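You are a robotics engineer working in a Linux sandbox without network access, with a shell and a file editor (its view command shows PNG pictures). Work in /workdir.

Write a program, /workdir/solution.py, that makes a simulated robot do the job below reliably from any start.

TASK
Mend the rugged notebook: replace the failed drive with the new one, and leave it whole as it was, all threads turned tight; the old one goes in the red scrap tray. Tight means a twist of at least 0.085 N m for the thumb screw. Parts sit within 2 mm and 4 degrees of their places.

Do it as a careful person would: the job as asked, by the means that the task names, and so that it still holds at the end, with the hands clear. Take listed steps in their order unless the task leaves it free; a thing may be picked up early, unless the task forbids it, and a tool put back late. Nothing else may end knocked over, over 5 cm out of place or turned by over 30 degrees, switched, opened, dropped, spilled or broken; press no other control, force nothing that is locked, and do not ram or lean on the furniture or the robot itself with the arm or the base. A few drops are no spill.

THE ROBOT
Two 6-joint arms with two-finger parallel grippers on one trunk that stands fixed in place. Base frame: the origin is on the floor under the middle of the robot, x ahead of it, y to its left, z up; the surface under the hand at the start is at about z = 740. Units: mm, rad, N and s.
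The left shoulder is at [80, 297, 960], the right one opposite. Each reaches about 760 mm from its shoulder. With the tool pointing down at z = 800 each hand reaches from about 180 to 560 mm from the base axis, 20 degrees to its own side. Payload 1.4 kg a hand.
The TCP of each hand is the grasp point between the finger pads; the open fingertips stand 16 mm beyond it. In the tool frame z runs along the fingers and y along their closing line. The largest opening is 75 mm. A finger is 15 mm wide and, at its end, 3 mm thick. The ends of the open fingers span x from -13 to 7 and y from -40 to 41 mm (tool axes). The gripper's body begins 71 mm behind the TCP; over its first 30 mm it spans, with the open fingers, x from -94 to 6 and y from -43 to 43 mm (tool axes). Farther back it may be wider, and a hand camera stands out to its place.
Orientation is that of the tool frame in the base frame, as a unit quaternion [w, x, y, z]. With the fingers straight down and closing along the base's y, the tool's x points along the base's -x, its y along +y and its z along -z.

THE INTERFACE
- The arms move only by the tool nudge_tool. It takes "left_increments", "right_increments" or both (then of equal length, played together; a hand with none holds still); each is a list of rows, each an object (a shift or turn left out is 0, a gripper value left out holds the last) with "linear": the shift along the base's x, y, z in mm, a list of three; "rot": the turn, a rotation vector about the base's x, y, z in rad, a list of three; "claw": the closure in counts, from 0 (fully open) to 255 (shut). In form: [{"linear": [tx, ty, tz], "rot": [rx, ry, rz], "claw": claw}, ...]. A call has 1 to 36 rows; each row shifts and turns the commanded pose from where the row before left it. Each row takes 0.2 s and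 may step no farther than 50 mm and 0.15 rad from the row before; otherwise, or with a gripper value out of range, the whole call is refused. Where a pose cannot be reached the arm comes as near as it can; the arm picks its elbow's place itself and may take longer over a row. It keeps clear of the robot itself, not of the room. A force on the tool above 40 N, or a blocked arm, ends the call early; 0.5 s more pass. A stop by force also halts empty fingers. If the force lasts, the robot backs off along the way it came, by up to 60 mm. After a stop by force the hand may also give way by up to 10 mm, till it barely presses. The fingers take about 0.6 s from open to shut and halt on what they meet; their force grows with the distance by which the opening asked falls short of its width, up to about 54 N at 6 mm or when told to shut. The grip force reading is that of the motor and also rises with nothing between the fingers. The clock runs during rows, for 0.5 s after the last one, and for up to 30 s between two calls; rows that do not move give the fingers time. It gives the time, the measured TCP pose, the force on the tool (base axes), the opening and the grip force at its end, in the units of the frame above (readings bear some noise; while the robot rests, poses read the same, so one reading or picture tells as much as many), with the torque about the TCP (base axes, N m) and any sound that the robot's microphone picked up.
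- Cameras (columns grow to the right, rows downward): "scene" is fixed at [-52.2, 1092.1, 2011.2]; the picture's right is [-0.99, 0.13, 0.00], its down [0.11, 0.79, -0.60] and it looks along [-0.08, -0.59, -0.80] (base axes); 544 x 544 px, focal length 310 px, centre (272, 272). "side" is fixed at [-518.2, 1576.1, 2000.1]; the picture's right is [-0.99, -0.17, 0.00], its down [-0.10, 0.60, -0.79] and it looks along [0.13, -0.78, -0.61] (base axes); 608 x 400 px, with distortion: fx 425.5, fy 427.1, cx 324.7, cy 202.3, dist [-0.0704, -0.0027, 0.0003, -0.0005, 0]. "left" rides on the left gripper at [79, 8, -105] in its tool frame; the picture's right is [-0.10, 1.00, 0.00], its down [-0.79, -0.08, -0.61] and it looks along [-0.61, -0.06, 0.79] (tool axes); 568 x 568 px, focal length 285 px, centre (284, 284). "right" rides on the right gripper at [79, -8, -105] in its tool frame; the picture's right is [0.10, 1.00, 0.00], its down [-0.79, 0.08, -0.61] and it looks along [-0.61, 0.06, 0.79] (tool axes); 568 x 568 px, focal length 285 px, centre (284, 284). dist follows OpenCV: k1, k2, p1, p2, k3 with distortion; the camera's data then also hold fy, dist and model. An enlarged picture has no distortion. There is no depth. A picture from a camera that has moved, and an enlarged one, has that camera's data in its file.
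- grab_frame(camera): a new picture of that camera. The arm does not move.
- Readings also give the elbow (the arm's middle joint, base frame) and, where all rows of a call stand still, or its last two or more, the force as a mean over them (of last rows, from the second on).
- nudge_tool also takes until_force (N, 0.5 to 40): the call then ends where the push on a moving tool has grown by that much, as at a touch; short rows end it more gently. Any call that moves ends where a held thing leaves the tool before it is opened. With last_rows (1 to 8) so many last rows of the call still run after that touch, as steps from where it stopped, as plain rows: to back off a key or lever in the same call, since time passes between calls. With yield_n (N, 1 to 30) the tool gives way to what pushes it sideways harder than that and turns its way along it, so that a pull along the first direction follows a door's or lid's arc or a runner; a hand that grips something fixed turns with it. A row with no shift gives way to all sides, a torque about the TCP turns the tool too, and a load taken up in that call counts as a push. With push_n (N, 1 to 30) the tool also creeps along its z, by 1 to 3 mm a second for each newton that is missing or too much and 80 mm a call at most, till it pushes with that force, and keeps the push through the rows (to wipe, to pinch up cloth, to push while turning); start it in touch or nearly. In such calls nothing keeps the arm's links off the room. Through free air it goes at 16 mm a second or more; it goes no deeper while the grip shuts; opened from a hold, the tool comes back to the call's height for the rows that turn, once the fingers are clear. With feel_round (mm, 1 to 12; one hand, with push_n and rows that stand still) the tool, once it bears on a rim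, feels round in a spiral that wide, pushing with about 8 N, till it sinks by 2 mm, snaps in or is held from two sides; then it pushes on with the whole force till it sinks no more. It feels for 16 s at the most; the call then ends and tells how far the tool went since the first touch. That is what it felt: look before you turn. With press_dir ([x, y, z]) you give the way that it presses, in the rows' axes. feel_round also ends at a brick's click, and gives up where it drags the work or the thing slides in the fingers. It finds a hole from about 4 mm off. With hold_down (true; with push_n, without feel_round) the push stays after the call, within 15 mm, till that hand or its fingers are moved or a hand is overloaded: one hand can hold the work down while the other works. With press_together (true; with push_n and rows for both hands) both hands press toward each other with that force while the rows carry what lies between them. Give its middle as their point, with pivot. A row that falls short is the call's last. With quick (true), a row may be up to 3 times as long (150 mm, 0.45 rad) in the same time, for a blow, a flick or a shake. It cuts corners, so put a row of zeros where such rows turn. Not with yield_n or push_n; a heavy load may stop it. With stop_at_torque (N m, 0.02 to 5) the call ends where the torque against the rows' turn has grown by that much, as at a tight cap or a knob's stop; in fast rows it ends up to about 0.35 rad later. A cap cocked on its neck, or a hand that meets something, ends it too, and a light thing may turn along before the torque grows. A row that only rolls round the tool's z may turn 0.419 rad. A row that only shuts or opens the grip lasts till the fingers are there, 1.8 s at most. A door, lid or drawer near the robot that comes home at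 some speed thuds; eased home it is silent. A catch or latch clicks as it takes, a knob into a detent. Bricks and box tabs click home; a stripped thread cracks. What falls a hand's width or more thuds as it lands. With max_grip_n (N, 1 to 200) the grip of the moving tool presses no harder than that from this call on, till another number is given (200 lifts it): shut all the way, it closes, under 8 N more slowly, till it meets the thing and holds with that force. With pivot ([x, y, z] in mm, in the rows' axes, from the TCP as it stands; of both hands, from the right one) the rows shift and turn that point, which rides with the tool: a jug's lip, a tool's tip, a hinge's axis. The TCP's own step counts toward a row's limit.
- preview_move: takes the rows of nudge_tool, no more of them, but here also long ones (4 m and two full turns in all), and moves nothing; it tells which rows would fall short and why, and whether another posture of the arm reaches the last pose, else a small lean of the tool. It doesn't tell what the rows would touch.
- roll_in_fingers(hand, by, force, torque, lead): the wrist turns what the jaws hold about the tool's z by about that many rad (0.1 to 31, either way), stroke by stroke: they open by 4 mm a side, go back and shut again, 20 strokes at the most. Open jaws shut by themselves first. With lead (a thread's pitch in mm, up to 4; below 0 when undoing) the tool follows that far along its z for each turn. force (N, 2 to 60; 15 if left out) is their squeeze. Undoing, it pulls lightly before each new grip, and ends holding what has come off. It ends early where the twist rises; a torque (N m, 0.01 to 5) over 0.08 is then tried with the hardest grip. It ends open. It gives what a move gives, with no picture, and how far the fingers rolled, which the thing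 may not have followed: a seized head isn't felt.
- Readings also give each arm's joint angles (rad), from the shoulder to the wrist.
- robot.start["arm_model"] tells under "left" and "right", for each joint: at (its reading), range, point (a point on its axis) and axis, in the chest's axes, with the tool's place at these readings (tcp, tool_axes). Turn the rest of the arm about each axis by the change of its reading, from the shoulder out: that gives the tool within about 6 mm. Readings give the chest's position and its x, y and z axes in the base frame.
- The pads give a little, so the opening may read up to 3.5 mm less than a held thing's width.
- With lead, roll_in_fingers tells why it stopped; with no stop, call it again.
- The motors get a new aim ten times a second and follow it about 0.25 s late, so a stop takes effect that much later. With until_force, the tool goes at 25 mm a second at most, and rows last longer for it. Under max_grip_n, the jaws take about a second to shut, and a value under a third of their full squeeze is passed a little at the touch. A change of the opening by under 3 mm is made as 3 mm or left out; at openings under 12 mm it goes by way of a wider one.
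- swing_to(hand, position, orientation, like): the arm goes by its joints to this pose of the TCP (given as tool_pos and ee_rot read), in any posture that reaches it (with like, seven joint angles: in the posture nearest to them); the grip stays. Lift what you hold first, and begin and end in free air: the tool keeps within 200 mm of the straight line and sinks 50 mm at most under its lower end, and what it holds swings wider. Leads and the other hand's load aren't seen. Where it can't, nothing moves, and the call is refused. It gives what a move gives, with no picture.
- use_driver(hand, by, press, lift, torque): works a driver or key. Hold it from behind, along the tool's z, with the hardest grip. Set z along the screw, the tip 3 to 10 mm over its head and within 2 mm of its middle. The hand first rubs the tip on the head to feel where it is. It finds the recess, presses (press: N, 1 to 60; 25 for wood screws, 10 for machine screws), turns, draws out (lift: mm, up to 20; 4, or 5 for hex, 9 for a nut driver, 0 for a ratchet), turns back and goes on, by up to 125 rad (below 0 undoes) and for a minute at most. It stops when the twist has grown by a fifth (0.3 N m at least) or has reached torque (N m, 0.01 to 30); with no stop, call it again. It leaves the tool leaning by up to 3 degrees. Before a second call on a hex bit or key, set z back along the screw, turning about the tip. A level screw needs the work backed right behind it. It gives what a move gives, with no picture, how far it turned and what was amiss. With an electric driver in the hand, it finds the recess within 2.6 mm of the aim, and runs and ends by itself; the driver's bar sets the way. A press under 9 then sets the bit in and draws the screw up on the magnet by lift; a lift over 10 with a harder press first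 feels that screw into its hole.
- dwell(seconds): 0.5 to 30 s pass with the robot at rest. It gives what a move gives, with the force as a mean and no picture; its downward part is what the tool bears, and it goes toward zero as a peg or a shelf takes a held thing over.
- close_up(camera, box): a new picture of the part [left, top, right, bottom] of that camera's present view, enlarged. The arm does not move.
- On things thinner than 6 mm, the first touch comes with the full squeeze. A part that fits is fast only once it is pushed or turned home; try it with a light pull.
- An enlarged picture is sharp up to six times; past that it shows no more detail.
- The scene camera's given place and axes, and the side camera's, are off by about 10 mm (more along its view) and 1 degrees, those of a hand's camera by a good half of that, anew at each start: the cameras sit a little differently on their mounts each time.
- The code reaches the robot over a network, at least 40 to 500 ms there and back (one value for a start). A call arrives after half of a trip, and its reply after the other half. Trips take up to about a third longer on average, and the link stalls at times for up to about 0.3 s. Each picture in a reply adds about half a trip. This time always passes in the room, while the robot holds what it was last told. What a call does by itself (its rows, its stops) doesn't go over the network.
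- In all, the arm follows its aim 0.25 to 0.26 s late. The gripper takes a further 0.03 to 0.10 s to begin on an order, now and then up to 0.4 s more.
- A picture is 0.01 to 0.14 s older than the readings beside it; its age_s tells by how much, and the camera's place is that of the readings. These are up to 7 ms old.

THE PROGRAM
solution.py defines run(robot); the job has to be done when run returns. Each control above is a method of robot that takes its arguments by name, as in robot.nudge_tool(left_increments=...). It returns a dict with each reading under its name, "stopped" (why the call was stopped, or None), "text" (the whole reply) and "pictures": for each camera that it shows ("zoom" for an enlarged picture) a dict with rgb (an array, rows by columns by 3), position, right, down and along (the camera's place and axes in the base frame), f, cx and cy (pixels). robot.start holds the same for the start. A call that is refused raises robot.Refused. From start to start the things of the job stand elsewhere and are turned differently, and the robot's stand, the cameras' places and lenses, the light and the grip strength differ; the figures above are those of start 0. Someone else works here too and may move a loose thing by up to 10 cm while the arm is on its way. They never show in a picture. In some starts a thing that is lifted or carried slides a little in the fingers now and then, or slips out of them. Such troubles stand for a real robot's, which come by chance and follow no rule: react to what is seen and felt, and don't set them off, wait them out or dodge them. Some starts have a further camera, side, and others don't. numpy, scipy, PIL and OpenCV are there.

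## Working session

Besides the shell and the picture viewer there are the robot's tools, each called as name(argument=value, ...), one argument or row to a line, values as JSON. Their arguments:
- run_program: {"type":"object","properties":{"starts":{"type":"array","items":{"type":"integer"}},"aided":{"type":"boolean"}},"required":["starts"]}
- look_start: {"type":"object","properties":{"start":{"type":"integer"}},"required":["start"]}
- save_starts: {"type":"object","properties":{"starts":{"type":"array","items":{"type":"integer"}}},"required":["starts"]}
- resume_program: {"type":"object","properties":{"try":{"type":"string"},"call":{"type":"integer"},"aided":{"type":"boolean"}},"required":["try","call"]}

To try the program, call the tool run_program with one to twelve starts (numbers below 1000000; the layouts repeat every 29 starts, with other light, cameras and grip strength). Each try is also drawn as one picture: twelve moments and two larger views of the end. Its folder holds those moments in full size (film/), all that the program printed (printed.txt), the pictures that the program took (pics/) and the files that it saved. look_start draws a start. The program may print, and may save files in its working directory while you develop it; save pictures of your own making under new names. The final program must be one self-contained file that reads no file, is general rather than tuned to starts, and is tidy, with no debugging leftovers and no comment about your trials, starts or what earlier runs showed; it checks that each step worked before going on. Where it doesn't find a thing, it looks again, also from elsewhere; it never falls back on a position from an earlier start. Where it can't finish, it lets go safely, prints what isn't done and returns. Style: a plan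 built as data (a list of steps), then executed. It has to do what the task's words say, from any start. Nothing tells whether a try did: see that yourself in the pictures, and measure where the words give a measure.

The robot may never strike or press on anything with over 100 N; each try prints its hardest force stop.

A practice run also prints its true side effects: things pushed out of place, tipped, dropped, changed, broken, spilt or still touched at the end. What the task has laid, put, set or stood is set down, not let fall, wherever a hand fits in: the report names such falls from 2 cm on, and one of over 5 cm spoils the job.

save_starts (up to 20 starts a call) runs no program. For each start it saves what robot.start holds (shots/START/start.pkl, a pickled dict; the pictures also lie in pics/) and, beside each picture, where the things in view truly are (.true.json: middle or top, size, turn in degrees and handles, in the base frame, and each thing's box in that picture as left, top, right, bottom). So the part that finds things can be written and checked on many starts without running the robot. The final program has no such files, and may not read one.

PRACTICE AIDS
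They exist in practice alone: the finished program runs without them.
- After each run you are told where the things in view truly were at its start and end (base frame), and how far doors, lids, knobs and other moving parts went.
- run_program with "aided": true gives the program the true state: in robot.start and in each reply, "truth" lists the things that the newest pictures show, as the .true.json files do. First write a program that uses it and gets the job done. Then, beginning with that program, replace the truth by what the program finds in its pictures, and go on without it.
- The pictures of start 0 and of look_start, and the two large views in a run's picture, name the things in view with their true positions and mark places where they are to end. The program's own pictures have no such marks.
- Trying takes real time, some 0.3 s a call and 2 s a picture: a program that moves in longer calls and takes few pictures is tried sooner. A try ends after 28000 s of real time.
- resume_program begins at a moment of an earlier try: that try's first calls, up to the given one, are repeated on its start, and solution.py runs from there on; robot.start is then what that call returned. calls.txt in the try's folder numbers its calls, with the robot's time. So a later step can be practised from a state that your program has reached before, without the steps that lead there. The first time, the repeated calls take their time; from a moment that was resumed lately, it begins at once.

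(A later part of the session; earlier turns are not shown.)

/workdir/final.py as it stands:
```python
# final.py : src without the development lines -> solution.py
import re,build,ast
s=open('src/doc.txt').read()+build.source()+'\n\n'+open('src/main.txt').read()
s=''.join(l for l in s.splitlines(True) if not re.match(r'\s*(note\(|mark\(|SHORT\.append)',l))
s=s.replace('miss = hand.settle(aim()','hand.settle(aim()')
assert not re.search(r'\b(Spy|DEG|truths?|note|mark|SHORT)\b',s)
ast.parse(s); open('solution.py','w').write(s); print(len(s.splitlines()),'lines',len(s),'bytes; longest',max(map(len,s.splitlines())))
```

run_program(
  starts=[2001,2005,2018,2014,2012,2003,2010,2013,2017,2020,2026,2002],
  aided=true,
)

```text
start 2001: the program ran to its end; ended at 2204 s after 929 calls; force stops 0; side effects: none; picture: runs/061_start2001/film.png
truly, at the start (base frame, mm): service cover middle [561.0, 215.0, 789.0], turned -90.0 degrees; drive middle [396.0, -91.0, 750.0], turned -44.0 degrees; clip-in battery middle [473.0, 215.0, 782.0], turned -90.0 degrees; thumb screw middle [611.0, 127.0, 786.0], turned -90.0 degrees; red scrap tray top [639.0, -67.0, 744.0], turned -78.0 degrees; screw block middle [510.0, -50.0, 748.0], turned -90.0 degrees; steel thumb nut middle [381.0, -315.0, 757.0], turned 90.0 degrees; cooler clip middle [429.0, -315.0, 762.0], turned -90.0 degrees; white precision screwdriver middle [380.0, 745.0, 747.0], turned -178.0 degrees; steel thumb nut middle [381.0, -361.0, 757.0], turned 90.0 degrees; blue precision screwdriver middle [422.0, 745.0, 747.0], turned 4.0 degrees; cooler clip middle [429.0, -360.0, 762.0], turned -90.0 degrees; red precision screwdriver middle [472.0, 745.0, 747.0], turned 4.0 degrees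; parts block middle [405.0, -385.0, 746.0], turned -90.0 degrees; red scrap tray middle [639.0, -67.0, 752.0], turned -78.0 degrees; rugged notebook middle [535.0, 215.0, 771.0], turned -90.0 degrees
truly, at the end (base frame, mm): service cover middle [562.0, 216.0, 789.0], turned -90.0 degrees; drive middle [561.0, 155.0, 771.0], turned -90.0 degrees; clip-in battery middle [473.0, 215.0, 783.0], turned -90.0 degrees; thumb screw middle [611.0, 127.0, 786.0], turned 140.0 degrees; failed drive middle [631.0, -85.0, 754.0], turned -77.0 degrees; red scrap tray top [639.0, -67.0, 744.0], turned -78.0 degrees; steel thumb nut middle [381.0, -407.0, 757.0], turned 90.0 degrees; steel thumb nut middle [381.0, -453.0, 757.0], turned 90.0 degrees; steel thumb nut middle [381.0, -361.0, 757.0], turned 90.0 degrees; beeper middle [429.0, -405.0, 754.0], turned -90.0 degrees; cooler clip middle [429.0, -360.0, 762.0], turned -90.0 degrees; parts block middle [405.0, -385.0, 746.0], turned -90.0 degrees; steel thumb nut middle [381.0, -315.0, 757.0], turned 90.0 degrees; cooler clip middle [429.0, -315.0, 762.0], turned -90.0 degrees; processor pad middle [400.0, -535.0, 746.0], turned -90.0 degrees; finned cooler middle [390.0, -650.0, 758.0], turned -86.0 degrees
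the battery hasn't snapped home

start 2005: the program ran to its end; ended at 2684 s after 969 calls; force stops 0; side effects: none; picture: runs/061_start2005/film.png
truly, at the start (base frame, mm): service cover middle [561.0, 215.0, 789.0], turned -90.0 degrees; drive middle [376.0, -40.0, 750.0], turned 77.0 degrees; clip-in battery middle [473.0, 215.0, 782.0], turned -90.0 degrees; thumb screw middle [611.0, 303.0, 786.0], turned -90.0 degrees; thumb screw middle [611.0, 127.0, 786.0], turned -90.0 degrees; red scrap tray top [732.0, -59.0, 744.0], turned -87.0 degrees; rugged notebook middle [535.0, 215.0, 771.0], turned -90.0 degrees; screw block middle [510.0, -50.0, 748.0], turned -90.0 degrees; steel thumb nut middle [381.0, -315.0, 757.0], turned 90.0 degrees; cooler clip middle [429.0, -315.0, 762.0], turned -90.0 degrees; steel thumb nut middle [381.0, -361.0, 757.0], turned 90.0 degrees; cooler clip middle [429.0, -360.0, 762.0], turned -90.0 degrees; parts block middle [405.0, -385.0, 746.0], turned -90.0 degrees; beeper middle [429.0, -405.0, 754.0], turned -90.0 degrees
truly, at the end (base frame, mm): service cover middle [561.0, 214.0, 789.0], turned -90.0 degrees; drive middle [560.0, 155.0, 771.0], turned -90.0 degrees; clip-in battery middle [472.0, 215.0, 782.0], turned -90.0 degrees; thumb screw middle [610.0, 127.0, 786.0], turned 59.0 degrees; failed drive middle [716.0, -77.0, 754.0], turned -87.0 degrees; red scrap tray top [732.0, -59.0, 744.0], turned -87.0 degrees; steel thumb nut middle [381.0, -407.0, 757.0], turned 90.0 degrees; steel thumb nut middle [381.0, -453.0, 757.0], turned 90.0 degrees; steel thumb nut middle [381.0, -361.0, 757.0], turned 90.0 degrees; beeper middle [429.0, -405.0, 754.0], turned -90.0 degrees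; cooler clip middle [429.0, -360.0, 762.0], turned -90.0 degrees; parts block middle [405.0, -385.0, 746.0], turned -90.0 degrees; steel thumb nut middle [381.0, -315.0, 757.0], turned 90.0 degrees; cooler clip middle [429.0, -315.0, 762.0], turned -90.0 degrees; processor pad middle [400.0, -535.0, 746.0], turned -90.0 degrees; finned cooler middle [390.0, -650.0, 758.0], turned -86.0 degrees
stopped in row 21 (left hand): the held thing left the tool; the commanded pose is now the measured one

start 2018: the program ran to its end; ended at 2399 s after 925 calls; force stops 0; side effects: none; picture: runs/061_start2018/film.png
truly, at the start (base frame, mm): service cover middle [561.0, 215.0, 789.0], turned -90.0 degrees; drive middle [395.0, -127.0, 750.0], turned -45.0 degrees; clip-in battery middle [473.0, 215.0, 782.0], turned -90.0 degrees; red scrap tray top [668.0, -93.0, 744.0], turned -88.0 degrees; screw block middle [510.0, -50.0, 748.0], turned -90.0 degrees; steel thumb nut middle [381.0, -315.0, 757.0], turned 90.0 degrees; white precision screwdriver middle [380.0, 745.0, 747.0], turned -178.0 degrees; cooler clip middle [429.0, -315.0, 762.0], turned -90.0 degrees; blue precision screwdriver middle [422.0, 745.0, 747.0], turned 4.0 degrees; steel thumb nut middle [381.0, -361.0, 757.0], turned 90.0 degrees; cooler clip middle [429.0, -360.0, 762.0], turned -90.0 degrees; red precision screwdriver middle [472.0, 745.0, 747.0], turned 4.0 degrees; parts block middle [405.0, -385.0, 746.0], turned -90.0 degrees; beeper middle [429.0, -405.0, 754.0], turned -90.0 degrees; yellow precision screwdriver middle [521.0, 745.0, 747.0], turned 2.0 degrees; rugged notebook middle [535.0, 215.0, 771.0], turned -90.0 degrees
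truly, at the end (base frame, mm): service cover middle [562.0, 215.0, 789.0], turned -90.0 degrees; drive middle [561.0, 155.0, 771.0], turned -90.0 degrees; clip-in battery middle [473.0, 215.0, 783.0], turned -90.0 degrees; thumb screw middle [611.0, 127.0, 786.0], turned -178.0 degrees; failed drive middle [655.0, -110.0, 754.0], turned -87.0 degrees; red scrap tray top [668.0, -93.0, 744.0], turned -88.0 degrees; steel thumb nut middle [381.0, -407.0, 757.0], turned 90.0 degrees; steel thumb nut middle [381.0, -453.0, 757.0], turned 90.0 degrees; steel thumb nut middle [381.0, -361.0, 757.0], turned 90.0 degrees; beeper middle [429.0, -405.0, 754.0], turned -90.0 degrees; parts block middle [405.0, -385.0, 746.0], turned -90.0 degrees; cooler clip middle [429.0, -360.0, 762.0], turned -90.0 degrees; steel thumb nut middle [381.0, -315.0, 757.0], turned 90.0 degrees; cooler clip middle [429.0, -315.0, 762.0], turned -90.0 degrees; processor pad middle [400.0, -535.0, 746.0], turned -90.0 degrees; finned cooler middle [390.0, -650.0, 758.0], turned -86.0 degrees
I don't see the notebook where it should be

start 2014: the program ran to its end; ended at 2064 s after 811 calls; force stops 0; side effects: none; picture: runs/061_start2014/film.png
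truly, at the start (base frame, mm): service cover middle [411.0, 215.0, 789.0], turned -90.0 degrees; drive middle [237.0, -125.0, 750.0], turned 110.0 degrees; clip-in battery middle [323.0, 215.0, 782.0], turned -90.0 degrees; thumb screw middle [461.0, 303.0, 786.0], turned -90.0 degrees; thumb screw middle [461.0, 127.0, 786.0], turned -90.0 degrees; red scrap tray top [474.0, -66.0, 744.0], turned -86.0 degrees; rugged notebook middle [385.0, 215.0, 771.0], turned -90.0 degrees; screw block middle [360.0, -50.0, 748.0], turned -90.0 degrees; red scrap tray middle [474.0, -66.0, 752.0], turned -86.0 degrees; notebook leaflet middle [616.0, 316.0, 873.0], turned -90.0 degrees; cooler clip middle [279.0, -315.0, 762.0], turned -90.0 degrees; steel thumb nut middle [231.0, -315.0, 757.0], turned 90.0 degrees; cooler clip middle [279.0, -360.0, 762.0], turned -90.0 degrees; parts block middle [255.0, -385.0, 746.0], turned -90.0 degrees; mainboard middle [435.0, -395.0, 769.0], turned -90.0 degrees
truly, at the end (base frame, mm): service cover middle [410.0, 215.0, 789.0], turned -90.0 degrees; drive middle [410.0, 155.0, 771.0], turned -90.0 degrees; clip-in battery middle [322.0, 215.0, 782.0], turned -90.0 degrees; thumb screw middle [460.0, 127.0, 786.0], turned 178.0 degrees; failed drive middle [475.0, -64.0, 754.0], turned -85.0 degrees; red scrap tray top [474.0, -66.0, 744.0], turned -86.0 degrees; beeper middle [279.0, -405.0, 754.0], turned -90.0 degrees; cooler clip middle [279.0, -360.0, 762.0], turned -90.0 degrees; steel thumb nut middle [231.0, -407.0, 757.0], turned 90.0 degrees; steel thumb nut middle [231.0, -453.0, 757.0], turned 90.0 degrees; cooler clip middle [279.0, -315.0, 762.0], turned -90.0 degrees; parts block middle [255.0, -385.0, 746.0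], turned -90.0 degrees; steel thumb nut middle [231.0, -361.0, 757.0], turned 90.0 degrees; steel thumb nut middle [231.0, -315.0, 757.0], turned 90.0 degrees; mainboard middle [435.0, -395.0, 769.0], turned -90.0 degrees; board rest middle [435.0, -395.0, 747.0], turned -90.0 degrees
stopped in row 5 (left hand): the held thing left the tool; the commanded pose is now the measured one

start 2012: the program ran to its end; ended at 2019 s after 820 calls; force stops 0; side effects: none; picture: runs/061_start2012/film.png
truly, at the start (base frame, mm): service cover middle [511.0, 215.0, 789.0], turned -90.0 degrees; drive middle [354.0, -87.0, 750.0], turned 37.0 degrees; clip-in battery middle [423.0, 215.0, 782.0], turned -90.0 degrees; thumb screw middle [561.0, 303.0, 786.0], turned -90.0 degrees; thumb screw middle [561.0, 127.0, 786.0], turned -90.0 degrees; red scrap tray top [578.0, -58.0, 744.0], turned -100.0 degrees; screw block middle [460.0, -50.0, 748.0], turned -90.0 degrees; rugged notebook middle [485.0, 215.0, 771.0], turned -90.0 degrees; steel thumb nut middle [331.0, -315.0, 757.0], turned 90.0 degrees; cooler clip middle [379.0, -315.0, 762.0], turned -90.0 degrees; red scrap tray middle [578.0, -58.0, 752.0], turned -100.0 degrees; steel thumb nut middle [331.0, -361.0, 757.0], turned 90.0 degrees; cooler clip middle [379.0, -360.0, 762.0], turned -90.0 degrees; parts block middle [355.0, -385.0, 746.0], turned -90.0 degrees
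truly, at the end (base frame, mm): service cover middle [510.0, 216.0, 789.0], turned -90.0 degrees; drive middle [511.0, 155.0, 771.0], turned -90.0 degrees; clip-in battery middle [423.0, 215.0, 783.0], turned -90.0 degrees; thumb screw middle [561.0, 127.0, 786.0], turned 106.0 degrees; failed drive middle [568.0, -69.0, 754.0], turned -99.0 degrees; red scrap tray top [578.0, -58.0, 744.0], turned -100.0 degrees; steel thumb nut middle [331.0, -407.0, 757.0], turned 90.0 degrees; steel thumb nut middle [331.0, -453.0, 757.0], turned 90.0 degrees; steel thumb nut middle [331.0, -361.0, 757.0], turned 90.0 degrees; beeper middle [379.0, -405.0, 754.0], turned -90.0 degrees; cooler clip middle [379.0, -360.0, 762.0], turned -90.0 degrees; parts block middle [355.0, -385.0, 746.0], turned -90.0 degrees; steel thumb nut middle [331.0, -315.0, 757.0], turned 90.0 degrees; cooler clip middle [379.0, -315.0, 762.0], turned -90.0 degrees; processor pad middle [350.0, -535.0, 746.0], turned -90.0 degrees; mainboard middle [535.0, -395.0, 769.0], turned -90.0 degrees

start 2003: the program ran to its end; ended at 2121 s after 850 calls; force stops 0; side effects: none; picture: runs/061_start2003/film.png
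truly, at the start (base frame, mm): service cover middle [511.0, 115.0, 789.0], turned -90.0 degrees; drive middle [334.0, -162.0, 750.0], turned -56.0 degrees; clip-in battery middle [423.0, 115.0, 782.0], turned -90.0 degrees; thumb screw middle [561.0, 203.0, 786.0], turned -90.0 degrees; thumb screw middle [561.0, 27.0, 786.0], turned -90.0 degrees; red scrap tray top [559.0, -190.0, 744.0], turned -90.0 degrees; screw block middle [460.0, -150.0, 748.0], turned -90.0 degrees; white precision screwdriver middle [330.0, 645.0, 747.0], turned -178.0 degrees; blue precision screwdriver middle [372.0, 645.0, 747.0], turned 4.0 degrees; red precision screwdriver middle [422.0, 645.0, 747.0], turned 4.0 degrees; red scrap tray middle [559.0, -190.0, 752.0], turned -90.0 degrees; yellow precision screwdriver middle [471.0, 645.0, 747.0], turned 2.0 degrees; steel thumb nut middle [331.0, -415.0, 757.0], turned 90.0 degrees; cooler clip middle [379.0, -415.0, 762.0], turned -90.0 degrees; rugged notebook middle [485.0, 115.0, 771.0], turned -90.0 degrees; green precision screwdriver middle [319.0, 780.0, 747.0], turned -5.0 degrees
truly, at the end (base frame, mm): service cover middle [511.0, 115.0, 789.0], turned -90.0 degrees; drive middle [511.0, 55.0, 771.0], turned -90.0 degrees; clip-in battery middle [423.0, 115.0, 782.0], turned -90.0 degrees; thumb screw middle [561.0, 27.0, 786.0], turned 165.0 degrees; failed drive middle [560.0, -190.0, 754.0], turned -90.0 degrees; red scrap tray top [559.0, -190.0, 744.0], turned -90.0 degrees; steel thumb nut middle [331.0, -415.0, 757.0], turned 90.0 degrees; cooler clip middle [379.0, -415.0, 762.0], turned -90.0 degrees; steel thumb nut middle [331.0, -461.0, 757.0], turned 90.0 degrees; cooler clip middle [379.0, -460.0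, 762.0], turned -90.0 degrees; steel thumb nut middle [331.0, -507.0, 757.0], turned 90.0 degrees; parts block middle [355.0, -485.0, 746.0], turned -90.0 degrees; beeper middle [379.0, -505.0, 754.0], turned -90.0 degrees; steel thumb nut middle [331.0, -553.0, 757.0], turned 90.0 degrees; white precision screwdriver middle [330.0, 645.0, 747.0], turned -178.0 degrees; processor pad middle [350.0, -635.0, 746.0], turned -90.0 degrees

start 2010: the program ran to its end; ended at 2272 s after 900 calls; force stops 0; side effects: none; picture: runs/061_start2010/film.png
truly, at the start (base frame, mm): service cover middle [511.0, 115.0, 789.0], turned -90.0 degrees; drive middle [347.0, -133.0, 750.0], turned -144.0 degrees; clip-in battery middle [423.0, 115.0, 782.0], turned -90.0 degrees; thumb screw middle [561.0, 203.0, 786.0], turned -90.0 degrees; thumb screw middle [561.0, 27.0, 786.0], turned -90.0 degrees; red scrap tray top [563.0, -167.0, 744.0], turned -93.0 degrees; screw block middle [460.0, -150.0, 748.0], turned -90.0 degrees; white precision screwdriver middle [330.0, 645.0, 747.0], turned -178.0 degrees; blue precision screwdriver middle [372.0, 645.0, 747.0], turned 4.0 degrees; red precision screwdriver middle [422.0, 645.0, 747.0], turned 4.0 degrees; red scrap tray middle [563.0, -167.0, 752.0], turned -93.0 degrees; steel thumb nut middle [331.0, -415.0, 757.0], turned 90.0 degrees; cooler clip middle [379.0, -415.0, 762.0], turned -90.0 degrees; yellow precision screwdriver middle [471.0, 645.0, 747.0], turned 2.0 degrees; green precision screwdriver middle [319.0, 780.0, 747.0], turned -5.0 degrees; steel thumb nut middle [331.0, -461.0, 757.0], turned 90.0 degrees
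truly, at the end (base frame, mm): service cover middle [510.0, 116.0, 789.0], turned -90.0 degrees; drive middle [511.0, 55.0, 771.0], turned -90.0 degrees; clip-in battery middle [422.0, 115.0, 782.0], turned -90.0 degrees; thumb screw middle [561.0, 27.0, 786.0], turned -171.0 degrees; failed drive middle [549.0, -182.0, 754.0], turned -92.0 degrees; red scrap tray top [563.0, -167.0, 744.0], turned -93.0 degrees; steel thumb nut middle [331.0, -415.0, 757.0], turned 90.0 degrees; cooler clip middle [379.0, -415.0, 762.0], turned -90.0 degrees; steel thumb nut middle [331.0, -461.0, 757.0], turned 90.0 degrees; cooler clip middle [379.0, -460.0, 762.0], turned -90.0 degrees; steel thumb nut middle [331.0, -507.0, 757.0], turned 90.0 degrees; parts block middle [355.0, -485.0, 746.0], turned -90.0 degrees; beeper middle [379.0, -505.0, 754.0], turned -90.0 degrees; steel thumb nut middle [331.0, -553.0, 757.0], turned 90.0 degrees; white precision screwdriver middle [330.0, 645.0, 747.0], turned -178.0 degrees; blue precision screwdriver middle [372.0, 645.0, 747.0], turned 4.0 degrees

start 2013: the program ran to its end; ended at 2170 s after 889 calls; force stops 0; side effects: none; picture: runs/061_start2013/film.png
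truly, at the start (base frame, mm): service cover middle [511.0, 115.0, 789.0], turned -90.0 degrees; drive middle [347.0, -211.0, 750.0], turned -155.0 degrees; clip-in battery middle [423.0, 115.0, 782.0], turned -90.0 degrees; thumb screw middle [561.0, 203.0, 786.0], turned -90.0 degrees; thumb screw middle [561.0, 27.0, 786.0], turned -90.0 degrees; red scrap tray top [567.0, -201.0, 744.0], turned -76.0 degrees; screw block middle [460.0, -150.0, 748.0], turned -90.0 degrees; white precision screwdriver middle [330.0, 645.0, 747.0], turned -178.0 degrees; blue precision screwdriver middle [372.0, 645.0, 747.0], turned 4.0 degrees; red scrap tray middle [567.0, -201.0, 752.0], turned -76.0 degrees; red precision screwdriver middle [422.0, 645.0, 747.0], turned 4.0 degrees; steel thumb nut middle [331.0, -415.0, 757.0], turned 90.0 degrees; rugged notebook middle [485.0, 115.0, 771.0], turned -90.0 degrees; cooler clip middle [379.0, -415.0, 762.0], turned -90.0 degrees; yellow precision screwdriver middle [471.0, 645.0, 747.0], turned 2.0 degrees; steel thumb nut middle [331.0, -461.0, 757.0], turned 90.0 degrees
truly, at the end (base frame, mm): service cover middle [511.0, 114.0, 789.0], turned -90.0 degrees; drive middle [511.0, 55.0, 771.0], turned -91.0 degrees; clip-in battery middle [423.0, 115.0, 783.0], turned -90.0 degrees; thumb screw middle [561.0, 27.0, 786.0], turned 162.0 degrees; failed drive middle [560.0, -218.0, 754.0], turned -76.0 degrees; red scrap tray top [567.0, -201.0, 744.0], turned -76.0 degrees; steel thumb nut middle [331.0, -415.0, 757.0], turned 90.0 degrees; steel thumb nut middle [331.0, -461.0, 757.0], turned 90.0 degrees; cooler clip middle [379.0, -415.0, 762.0], turned -90.0 degrees; cooler clip middle [379.0, -460.0, 762.0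], turned -90.0 degrees; steel thumb nut middle [331.0, -507.0, 757.0], turned 90.0 degrees; parts block middle [355.0, -485.0, 746.0], turned -90.0 degrees; beeper middle [379.0, -505.0, 754.0], turned -90.0 degrees; steel thumb nut middle [331.0, -553.0, 757.0], turned 90.0 degrees; white precision screwdriver middle [330.0, 645.0, 747.0], turned -178.0 degrees; processor pad middle [350.0, -635.0, 746.0], turned -90.0 degrees

start 2017: the program ran to its end; ended at 2201 s after 908 calls; force stops 0; side effects: none; picture: runs/061_start2017/film.png
truly, at the start (base frame, mm): service cover middle [511.0, 115.0, 789.0], turned -90.0 degrees; drive middle [377.0, -146.0, 750.0], turned -95.0 degrees; clip-in battery middle [423.0, 115.0, 782.0], turned -90.0 degrees; thumb screw middle [561.0, 203.0, 786.0], turned -90.0 degrees; thumb screw middle [561.0, 27.0, 786.0], turned -90.0 degrees; red scrap tray top [599.0, -180.0, 744.0], turned -88.0 degrees; screw block middle [460.0, -150.0, 748.0], turned -90.0 degrees; rugged notebook middle [485.0, 115.0, 771.0], turned -90.0 degrees; red scrap tray middle [599.0, -180.0, 752.0], turned -88.0 degrees; steel thumb nut middle [331.0, -415.0, 757.0], turned 90.0 degrees; cooler clip middle [379.0, -415.0, 762.0], turned -90.0 degrees; parts block middle [355.0, -485.0, 746.0], turned -90.0 degrees
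truly, at the end (base frame, mm): service cover middle [511.0, 115.0, 789.0], turned -90.0 degrees; clip-in battery middle [422.0, 115.0, 782.0], turned -90.0 degrees; thumb screw middle [560.0, 27.0, 786.0], turned 137.0 degrees; failed drive middle [588.0, -197.0, 754.0], turned 92.0 degrees; red scrap tray top [599.0, -180.0, 744.0], turned -88.0 degrees; steel thumb nut middle [331.0, -415.0, 757.0], turned 90.0 degrees; cooler clip middle [379.0, -415.0, 762.0], turned -90.0 degrees; steel thumb nut middle [331.0, -461.0, 757.0], turned 90.0 degrees; cooler clip middle [379.0, -460.0, 762.0], turned -90.0 degrees; steel thumb nut middle [331.0, -507.0, 757.0], turned 90.0 degrees; parts block middle [355.0, -485.0, 746.0], turned -90.0 degrees; beeper middle [379.0, -505.0, 754.0], turned -90.0 degrees; steel thumb nut middle [331.0, -553.0, 757.0], turned 90.0 degrees; white precision screwdriver middle [330.0, 645.0, 747.0], turned -178.0 degrees; blue precision screwdriver middle [372.0, 645.0, 747.0], turned 4.0 degrees; mainboard middle [535.0, -495.0, 769.0], turned -90.0 degrees
stopped in row 6 (left hand): the held thing left the tool; the commanded pose is now the measured one

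start 2020: the program ran to its end; ended at 2229 s after 980 calls; force stops 0; side effects: none; picture: runs/061_start2020/film.png
truly, at the start (base frame, mm): service cover middle [511.0, 115.0, 789.0], turned -90.0 degrees; drive middle [329.0, -221.0, 750.0], turned 6.0 degrees; clip-in battery middle [423.0, 115.0, 782.0], turned -90.0 degrees; thumb screw middle [561.0, 203.0, 786.0], turned -90.0 degrees; thumb screw middle [561.0, 27.0, 786.0], turned -90.0 degrees; red scrap tray top [560.0, -173.0, 744.0], turned -89.0 degrees; rugged notebook middle [485.0, 115.0, 771.0], turned -90.0 degrees; screw block middle [460.0, -150.0, 748.0], turned -90.0 degrees; red scrap tray middle [560.0, -173.0, 752.0], turned -89.0 degrees; steel thumb nut middle [331.0, -415.0, 757.0], turned 90.0 degrees; cooler clip middle [379.0, -415.0, 762.0], turned -90.0 degrees; steel thumb nut middle [331.0, -461.0, 757.0], turned 90.0 degrees; cooler clip middle [379.0, -460.0, 762.0], turned -90.0 degrees; parts block middle [355.0, -485.0, 746.0], turned -90.0 degrees; beeper middle [379.0, -505.0, 754.0], turned -90.0 degrees
truly, at the end (base frame, mm): service cover middle [510.0, 115.0, 789.0], turned -90.0 degrees; drive middle [510.0, 55.0, 771.0], turned -90.0 degrees; clip-in battery middle [422.0, 115.0, 782.0], turned -90.0 degrees; thumb screw middle [560.0, 27.0, 786.0], turned 113.0 degrees; failed drive middle [561.0, -174.0, 754.0], turned 92.0 degrees; red scrap tray top [560.0, -173.0, 744.0], turned -89.0 degrees; steel thumb nut middle [331.0, -415.0, 757.0], turned 90.0 degrees; cooler clip middle [379.0, -415.0, 762.0], turned -90.0 degrees; steel thumb nut middle [331.0, -461.0, 757.0], turned 90.0 degrees; cooler clip middle [379.0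, -460.0, 762.0], turned -90.0 degrees; steel thumb nut middle [331.0, -507.0, 757.0], turned 90.0 degrees; parts block middle [355.0, -485.0, 746.0], turned -90.0 degrees; beeper middle [379.0, -505.0, 754.0], turned -90.0 degrees; steel thumb nut middle [331.0, -553.0, 757.0], turned 90.0 degrees; white precision screwdriver middle [330.0, 645.0, 747.0], turned -178.0 degrees; blue precision screwdriver middle [372.0, 645.0, 747.0], turned 4.0 degrees

start 2026: the program ran to its end; ended at 2070 s after 882 calls; force stops 1, the hardest at 40 N; side effects: none; picture: runs/061_start2026/film.png
truly, at the start (base frame, mm): service cover middle [511.0, 115.0, 789.0], turned -90.0 degrees; drive middle [360.0, -158.0, 750.0], turned -99.0 degrees; clip-in battery middle [423.0, 115.0, 782.0], turned -90.0 degrees; thumb screw middle [561.0, 203.0, 786.0], turned -90.0 degrees; thumb screw middle [561.0, 27.0, 786.0], turned -90.0 degrees; red scrap tray top [565.0, -200.0, 744.0], turned -98.0 degrees; screw block middle [460.0, -150.0, 748.0], turned -90.0 degrees; white precision screwdriver middle [330.0, 645.0, 747.0], turned -178.0 degrees; blue precision screwdriver middle [372.0, 645.0, 747.0], turned 4.0 degrees; red precision screwdriver middle [422.0, 645.0, 747.0], turned 4.0 degrees; yellow precision screwdriver middle [471.0, 645.0, 747.0], turned 2.0 degrees; red scrap tray middle [565.0, -200.0, 752.0], turned -98.0 degrees; steel thumb nut middle [331.0, -415.0, 757.0], turned 90.0 degrees; cooler clip middle [379.0, -415.0, 762.0], turned -90.0 degrees; rugged notebook middle [485.0, 115.0, 771.0], turned -90.0 degrees; green precision screwdriver middle [319.0, 780.0, 747.0], turned -5.0 degrees
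truly, at the end (base frame, mm): service cover middle [511.0, 114.0, 789.0], turned -90.0 degrees; drive middle [511.0, 54.0, 771.0], turned -90.0 degrees; clip-in battery middle [423.0, 114.0, 782.0], turned -90.0 degrees; thumb screw middle [561.0, 26.0, 786.0], turned 102.0 degrees; failed drive middle [566.0, -199.0, 754.0], turned -99.0 degrees; red scrap tray top [565.0, -200.0, 744.0], turned -98.0 degrees; steel thumb nut middle [331.0, -415.0, 757.0], turned 90.0 degrees; cooler clip middle [379.0, -415.0, 762.0], turned -90.0 degrees; steel thumb nut middle [331.0, -461.0, 757.0], turned 90.0 degrees; cooler clip middle [379.0, -460.0, 762.0], turned -90.0 degrees; steel thumb nut middle [331.0, -507.0, 757.0], turned 90.0 degrees; parts block middle [355.0, -485.0, 746.0], turned -90.0 degrees; beeper middle [379.0, -505.0, 754.0], turned -90.0 degrees; steel thumb nut middle [331.0, -553.0, 757.0], turned 90.0 degrees; white precision screwdriver middle [330.0, 645.0, 747.0], turned -178.0 degrees; blue precision screwdriver middle [372.0, 645.0, 747.0], turned 4.0 degrees
 on the tool passed its limit at 40 N (the readings are from after the stop); the commanded pose is now the measured one

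start 2002: the program ran to its end; ended at 2186 s after 788 calls; force stops 0; side effects: none; picture: runs/061_start2002/film.png
truly, at the start (base frame, mm): service cover middle [461.0, 165.0, 789.0], turned -90.0 degrees; drive middle [290.0, -130.0, 750.0], turned -110.0 degrees; clip-in battery middle [373.0, 165.0, 782.0], turned -90.0 degrees; thumb screw middle [511.0, 253.0, 786.0], turned -90.0 degrees; thumb screw middle [511.0, 77.0, 786.0], turned -90.0 degrees; red scrap tray top [548.0, -148.0, 744.0], turned -107.0 degrees; rugged notebook middle [435.0, 165.0, 771.0], turned -90.0 degrees; screw block middle [410.0, -100.0, 748.0], turned -90.0 degrees; steel thumb nut middle [281.0, -365.0, 757.0], turned 90.0 degrees; cooler clip middle [329.0, -365.0, 762.0], turned -90.0 degrees; red scrap tray middle [548.0, -148.0, 752.0], turned -107.0 degrees; notebook leaflet middle [678.0, 206.0, 873.0], turned -90.0 degrees; steel thumb nut middle [281.0, -411.0, 757.0], turned 90.0 degrees; cooler clip middle [329.0, -410.0, 762.0], turned -90.0 degrees; parts block middle [305.0, -435.0, 746.0], turned -90.0 degrees
truly, at the end (base frame, mm): service cover middle [461.0, 166.0, 789.0], turned -90.0 degrees; drive middle [460.0, 106.0, 771.0], turned -90.0 degrees; clip-in battery middle [372.0, 165.0, 782.0], turned -90.0 degrees; thumb screw middle [510.0, 78.0, 786.0], turned 178.0 degrees; failed drive middle [531.0, -156.0, 754.0], turned -106.0 degrees; red scrap tray top [548.0, -148.0, 744.0], turned -107.0 degrees; cooler clip middle [329.0, -410.0, 762.0], turned -90.0 degrees; steel thumb nut middle [281.0, -411.0, 757.0], turned 90.0 degrees; steel thumb nut middle [281.0, -457.0, 757.0], turned 90.0 degrees; beeper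 middle [329.0, -455.0, 754.0], turned -90.0 degrees; cooler clip middle [329.0, -365.0, 762.0], turned -90.0 degrees; steel thumb nut middle [281.0, -365.0, 757.0], turned 90.0 degrees; parts block middle [305.0, -435.0, 746.0], turned -90.0 degrees; steel thumb nut middle [281.0, -503.0, 757.0], turned 90.0 degrees; processor pad middle [300.0, -585.0, 746.0], turned -90.0 degrees; mainboard middle [485.0, -445.0, 769.0], turned -90.0 degrees
```

```bash
cd /workdir; for d in runs/061_*; do echo -n "$(grep -c '#### done' $d/notes.txt)/$(grep -c FAILED $d/notes.txt) "; done; echo; grep -B12 -A32 "snapped home" runs/061_start2001/notes.txt | grep -v "align" | cut -c1-150; grep -B4 -A1 "STOP" runs/061_start2026/notes.txt runs/061_start2005/notes.txt -h | cut -c1-150; python pl3.py 061 | sed 's/np.int64//g' | cut -c1-200
```

```text
23/0 23/0 23/0 23/0 23/0 23/0 23/0 23/0 23/0 23/0 23/0 23/0 
[864] look notebook:0.91 cover:0.91 battery:0.97
[867] look notebook:0.93 cover:0.99 battery:0.96 tray:0.85 block:1.00 right screw:0.80
[869] look notebook:0.86 cover:0.96 battery:0.90 tray:1.00 block:1.00 right screw:0.94
[875] look notebook:0.86 cover:0.92 battery:0.90 block:1.00 right screw:0.84
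[875]   offset [-1.22 -0.81 13.02 -0.21  0.3  -0.12] 13.54
[877] look notebook:0.91 cover:0.96 battery:0.80 block:0.44 right screw:0.57
[877]   without notebook:0.90 cover:0.94 battery:0.80 right screw:0.56
[877]   offset [-0.29 -0.36  4.16 -0.13 -0.07 -0.07] 4.44
[878]   pressed 16 [-0.81  0.16 -1.05  0.02  0.12 -0.06] [ 0.43 -0.34 15.21] 
[880]   pressed 24 [-1.75  0.39 -2.23  0.07  0.31 -0.06] [-1.38 -0.32 22.6 ] 
[882]   pressed 31 [-5.25  1.08 -6.73  0.2   1.04  0.05] [ 0.34 -0.65 27.32] 
the battery hasn't snapped home
[887] == mark trouble887
[889] route battery left 51.60 0.25 0.50 notebook [-72.1   0.   28. ] 0.00
[891] look notebook:0.90 cover:0.99 battery:0.90 tray:1.00 block:0.97 right screw:0.87
[893] look notebook:0.81 cover:0.93 battery:0.92 block:1.00 right screw:0.81
[894]   at grip [-0.9   0.49 -1.88  0.1   0.25  0.06] [-0.59  0.01  2.22]
[896]   shut 51.70 [ 0.13  0.25 -1.67  0.06  0.01  0.05]
[897] look notebook:0.88 cover:0.98 battery:0.95 block:1.00 right screw:0.68
[901] look notebook:0.98 cover:0.93 old drive:0.98 tray:0.93 block:1.00
[903]   holding [-3.45 -5.   -9.69 -1.47  1.29  0.59] [-1.19 -1.06 19.12]
[904]   pulled [-3.33  0.28 56.33  0.24  1.27 -0.09] [-0.28 -0.15 -5.14]
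[909] look notebook:0.94 cover:0.95 battery:0.97 tray:1.00 right screw:0.88
[911] look notebook:0.95 cover:0.94 battery:0.92 tray:1.00 block:1.00 right screw:0.87
[914] look notebook:0.85 cover:0.97 battery:0.91 block:1.00 right screw:0.87
[914]   offset [-0.79  0.28 13.22 -0.05  0.09  0.03] 13.36
[916] look notebook:0.86 cover:0.95 battery:0.87 block:1.00 right screw:0.75
[916]   offset [-0.19 -0.4   4.33 -0.16 -0.37  0.04] 4.92
[917]   pressed 16 [-0.83 -0.21 -1.32 -0.01  0.31  0.04] [-0.8   0.12 13.05] 
[919]   pressed 24 [-1.99 -0.12 -2.56  0.03  0.2  -0.01] [-2.16  0.17 21.58] 
[920] EXTRA heard:snap
[925] look notebook:0.92 cover:0.97 battery:0.94 tray:1.00 block:1.00 right screw:0.87
[925]   offset [-0.23 -0.48  0.08 -0.03 -0.01  0.04] 0.15
[925] #### done 20 fit the battery cpu 7.27 time 2190.90 [('service cover', [562.0, 216.0, 789.0], -90.0, 0), ('drive', [561.0, 155.0, 771.0], -90.0, 
[925] == mark 20
[928] look notebook:0.86 cover:0.58 battery:0.98 old drive:0.95 tray:0.96 block:0.62 left screw:0.80 right screw:1.00
[928] #### done 21 see that the failed drive is still in the tray cpu 0.45 time 2199.50 [('service cover', [562.0, 216.0, 789.0], -90.0, 0), ('drive',
[928] == mark 21
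[929] #### done fin finish cpu 0.04 time 2203.60 [('service cover', [562.0, 216.0, 789.0], -90.0, 0), ('drive', [561.0, 155.0, 771.0], -90.0, 0), ('cl
[929] == mark fin
[929] == mark end
[868] look notebook:0.84 cover:0.99 battery:0.90 right screw:0.74
[868]   offset [-1.07  0.11 12.68 -0.03  0.2   0.13] 12.82
[870] look notebook:0.71 cover:0.94 battery:0.85 right screw:0.94
[870]   offset [-0.84  0.08  5.28  0.06  0.14  0.14] 5.45
[871] STOP stopped in row 11 (left hand): the force on the tool passed its limit at 40 N (the readings are from after the stop); the commanded pose is
[871] EXTRA heard:snap
--
[622]   screwed 0.49 22 12.80 0.11 [-0.12  2.8  -1.7 ]
[623]      back [ 1.86 -0.41  0.35]
[624]   screwed 0.19 22 13.00 0.10 [-0.15  4.63 -1.28]
[625]      back [-0.04  1.04 -0.6 ]
[626] STOP stopped in row 21 (left hand): the held thing left the tool; the commanded pose is now the measured one
stopped in row 21 (left hand): the held thing left the tool; the commanded pose is now the measured one
True l 12 mean [ 0.5   1.36  0.89  0.99 -0.79  1.58  0.85  0.4 ] sd [0.15 1.44 0.95 1.29 0.81 1.11 0.73 0.41] [((1), 8), ((2), 3), ((5), 1)]
True r 12 mean [ 0.55  0.77  0.53  1.56 -0.91  1.42 -0.07  0.41] sd [0.14 1.19 0.62 0.93 0.61 0.64 0.96 0.54] [((1), 8), ((2), 3), ((3), 1)]
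True i 12 mean [ 0.55  0.46  0.77  1.11 -0.78  1.08  0.72  0.13] sd [0.16 1.47 0.66 0.97 0.51 0.28 0.45 0.13] [((1), 11), ((2), 1)]
 final x ~ 1,tilt,ihx,ihz,land,h [ 0.9   0.44 -0.05 -0.3  -0.26  0.06] 0.7964124331938113
 land ~ 1,tilt [-0.71  3.63]
False l 12 mean [ 0.5  -0.13  0.05  1.73 -0.67  1.    0.78  0.34] sd [0.15 1.31 0.64 1.1  0.45 0.   0.62 0.31] [((1), 12)]
False r 12 mean [ 0.54  0.18  0.16  1.77 -0.34  1.    0.51  0.13] sd [0.14 0.82 0.63 0.73 0.35 0.   0.55 0.33] [((1), 12)]
False i 12 mean [ 0.54 -0.25 -0.22  1.7  -0.41  1.    0.68  0.32] sd [0.16 0.75 0.73 0.97 0.43 0.   0.58 0.22] [((1), 12)]
 final x ~ 1,tilt,ihx,ihz,land,h [ 0.04  0.1  -0.05 -0.06  0.21 -0.43] 0.5574721418554552
 land ~ 1,tilt [-0.03  3.33]
('_start2020', 'l', True, 0.55, 3.82, 0.96, 0.28, -1.21, 5, 0.98, 1.22, [2.3, 3.6, 1.9, 2.8])
('_start2020', 'r', True, 0.65, 0.32, 0.79, -0.02, -0.82, 3, -0.82, 1.06, [2.5, 2.1])
```

```bash
cd /workdir && python final.py && python -m pyflakes solution.py 2>&1 | head; awk 'length>120' solution.py; grep -n "open(\|pickle\|TODO\|debug" solution.py; sed -n 1,85p solution.py; cp -r src old/src11
```

```text
1585 lines 83580 bytes; longest 120
python3.13: No module named pyflakes
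"""Replaces the failed drive of the rugged notebook.

PLAN, at the end, lists the steps. The arms' readings are some millimetres and degrees off, so every step is guided
by the hand cameras: models of the things are fitted to each picture, and one filter keeps track both of where the
things lie and of how far the readings are off. A step that fails its checks is tried anew after a fresh look.
"""
import re
from functools import cached_property
from itertools import islice, product, takewhile
from typing import NamedTuple

import cv2
import numpy as np
from numpy.linalg import inv, norm
from scipy import fft
from scipy.linalg import block_diag
from scipy.ndimage import map_coordinates
from scipy.optimize import least_squares
from scipy.spatial.transform import Rotation


# ---------------------------------------------------------------- poses (4 x 4 matrices; mm and rad)

def pose(position=(0, 0, 0), turn=(0, 0, 0)):
    T = np.eye(4)
    T[:3, :3] = cv2.Rodrigues(np.array(turn, float))[0]
    T[:3, 3] = position
    return T


def placed(x, y, z, yaw=0.0):
    return pose((x, y, z), (0, 0, yaw))


def yaw_of(T):
    return np.arctan2(T[1, 0] - T[0, 1], T[0, 0] + T[1, 1])


def apply(T, points):
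    return np.asarray(points, float) @ T[:3, :3].T + T[:3, 3]


def gap(A, B):
    """The shift and the turn, in the base's axes, that lead from pose B to pose A."""
    return np.r_[A[:3, 3] - B[:3, 3], Rotation.from_matrix(A[:3, :3] @ B[:3, :3].T).as_rotvec()]


def moved(T, step):
    """Pose T shifted, and turned about its own origin, in the base's axes."""
    step = np.r_[step, np.zeros(6 - len(step))]
    return pose(T[:3, 3] + step[:3], step[3:]) @ pose(-T[:3, 3]) @ T


def raised(T, height):
    return moved(T, (0, 0, height))


def stepped(T, step):
    """Pose T shifted and turned in its own axes."""
    return T @ pose(step[:3], step[3:])


def pointing(position, yaw, tilt):
    """A tool pose: fingers down, then tilted about their closing line away from the camera, then turned by yaw."""
    return placed(*position, yaw) @ pose(turn=(0, np.pi - tilt, 0))


def eased(count):
    """Shares of a way, one for each row, that begin and end gently."""
    t = np.arange(1, count + 1) / count
    return t * t * (3 - 2 * t)


def grid(cells, height=0):
    """A level square of points that have these values for x and for y."""
    return np.dstack([*np.meshgrid(cells, cells), np.full((len(cells),) * 2, height)])


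def carried(T):
    """The step, in its own axes, of a frame that rides at pose T on another, for each step of that other."""
    back = T[:3, :3].T
    return np.block([[back, -back @ np.cross(np.eye(3), T[:3, 3])], [0 * back, back]])


# ---------------------------------------------------------------- the things, as boxes
```

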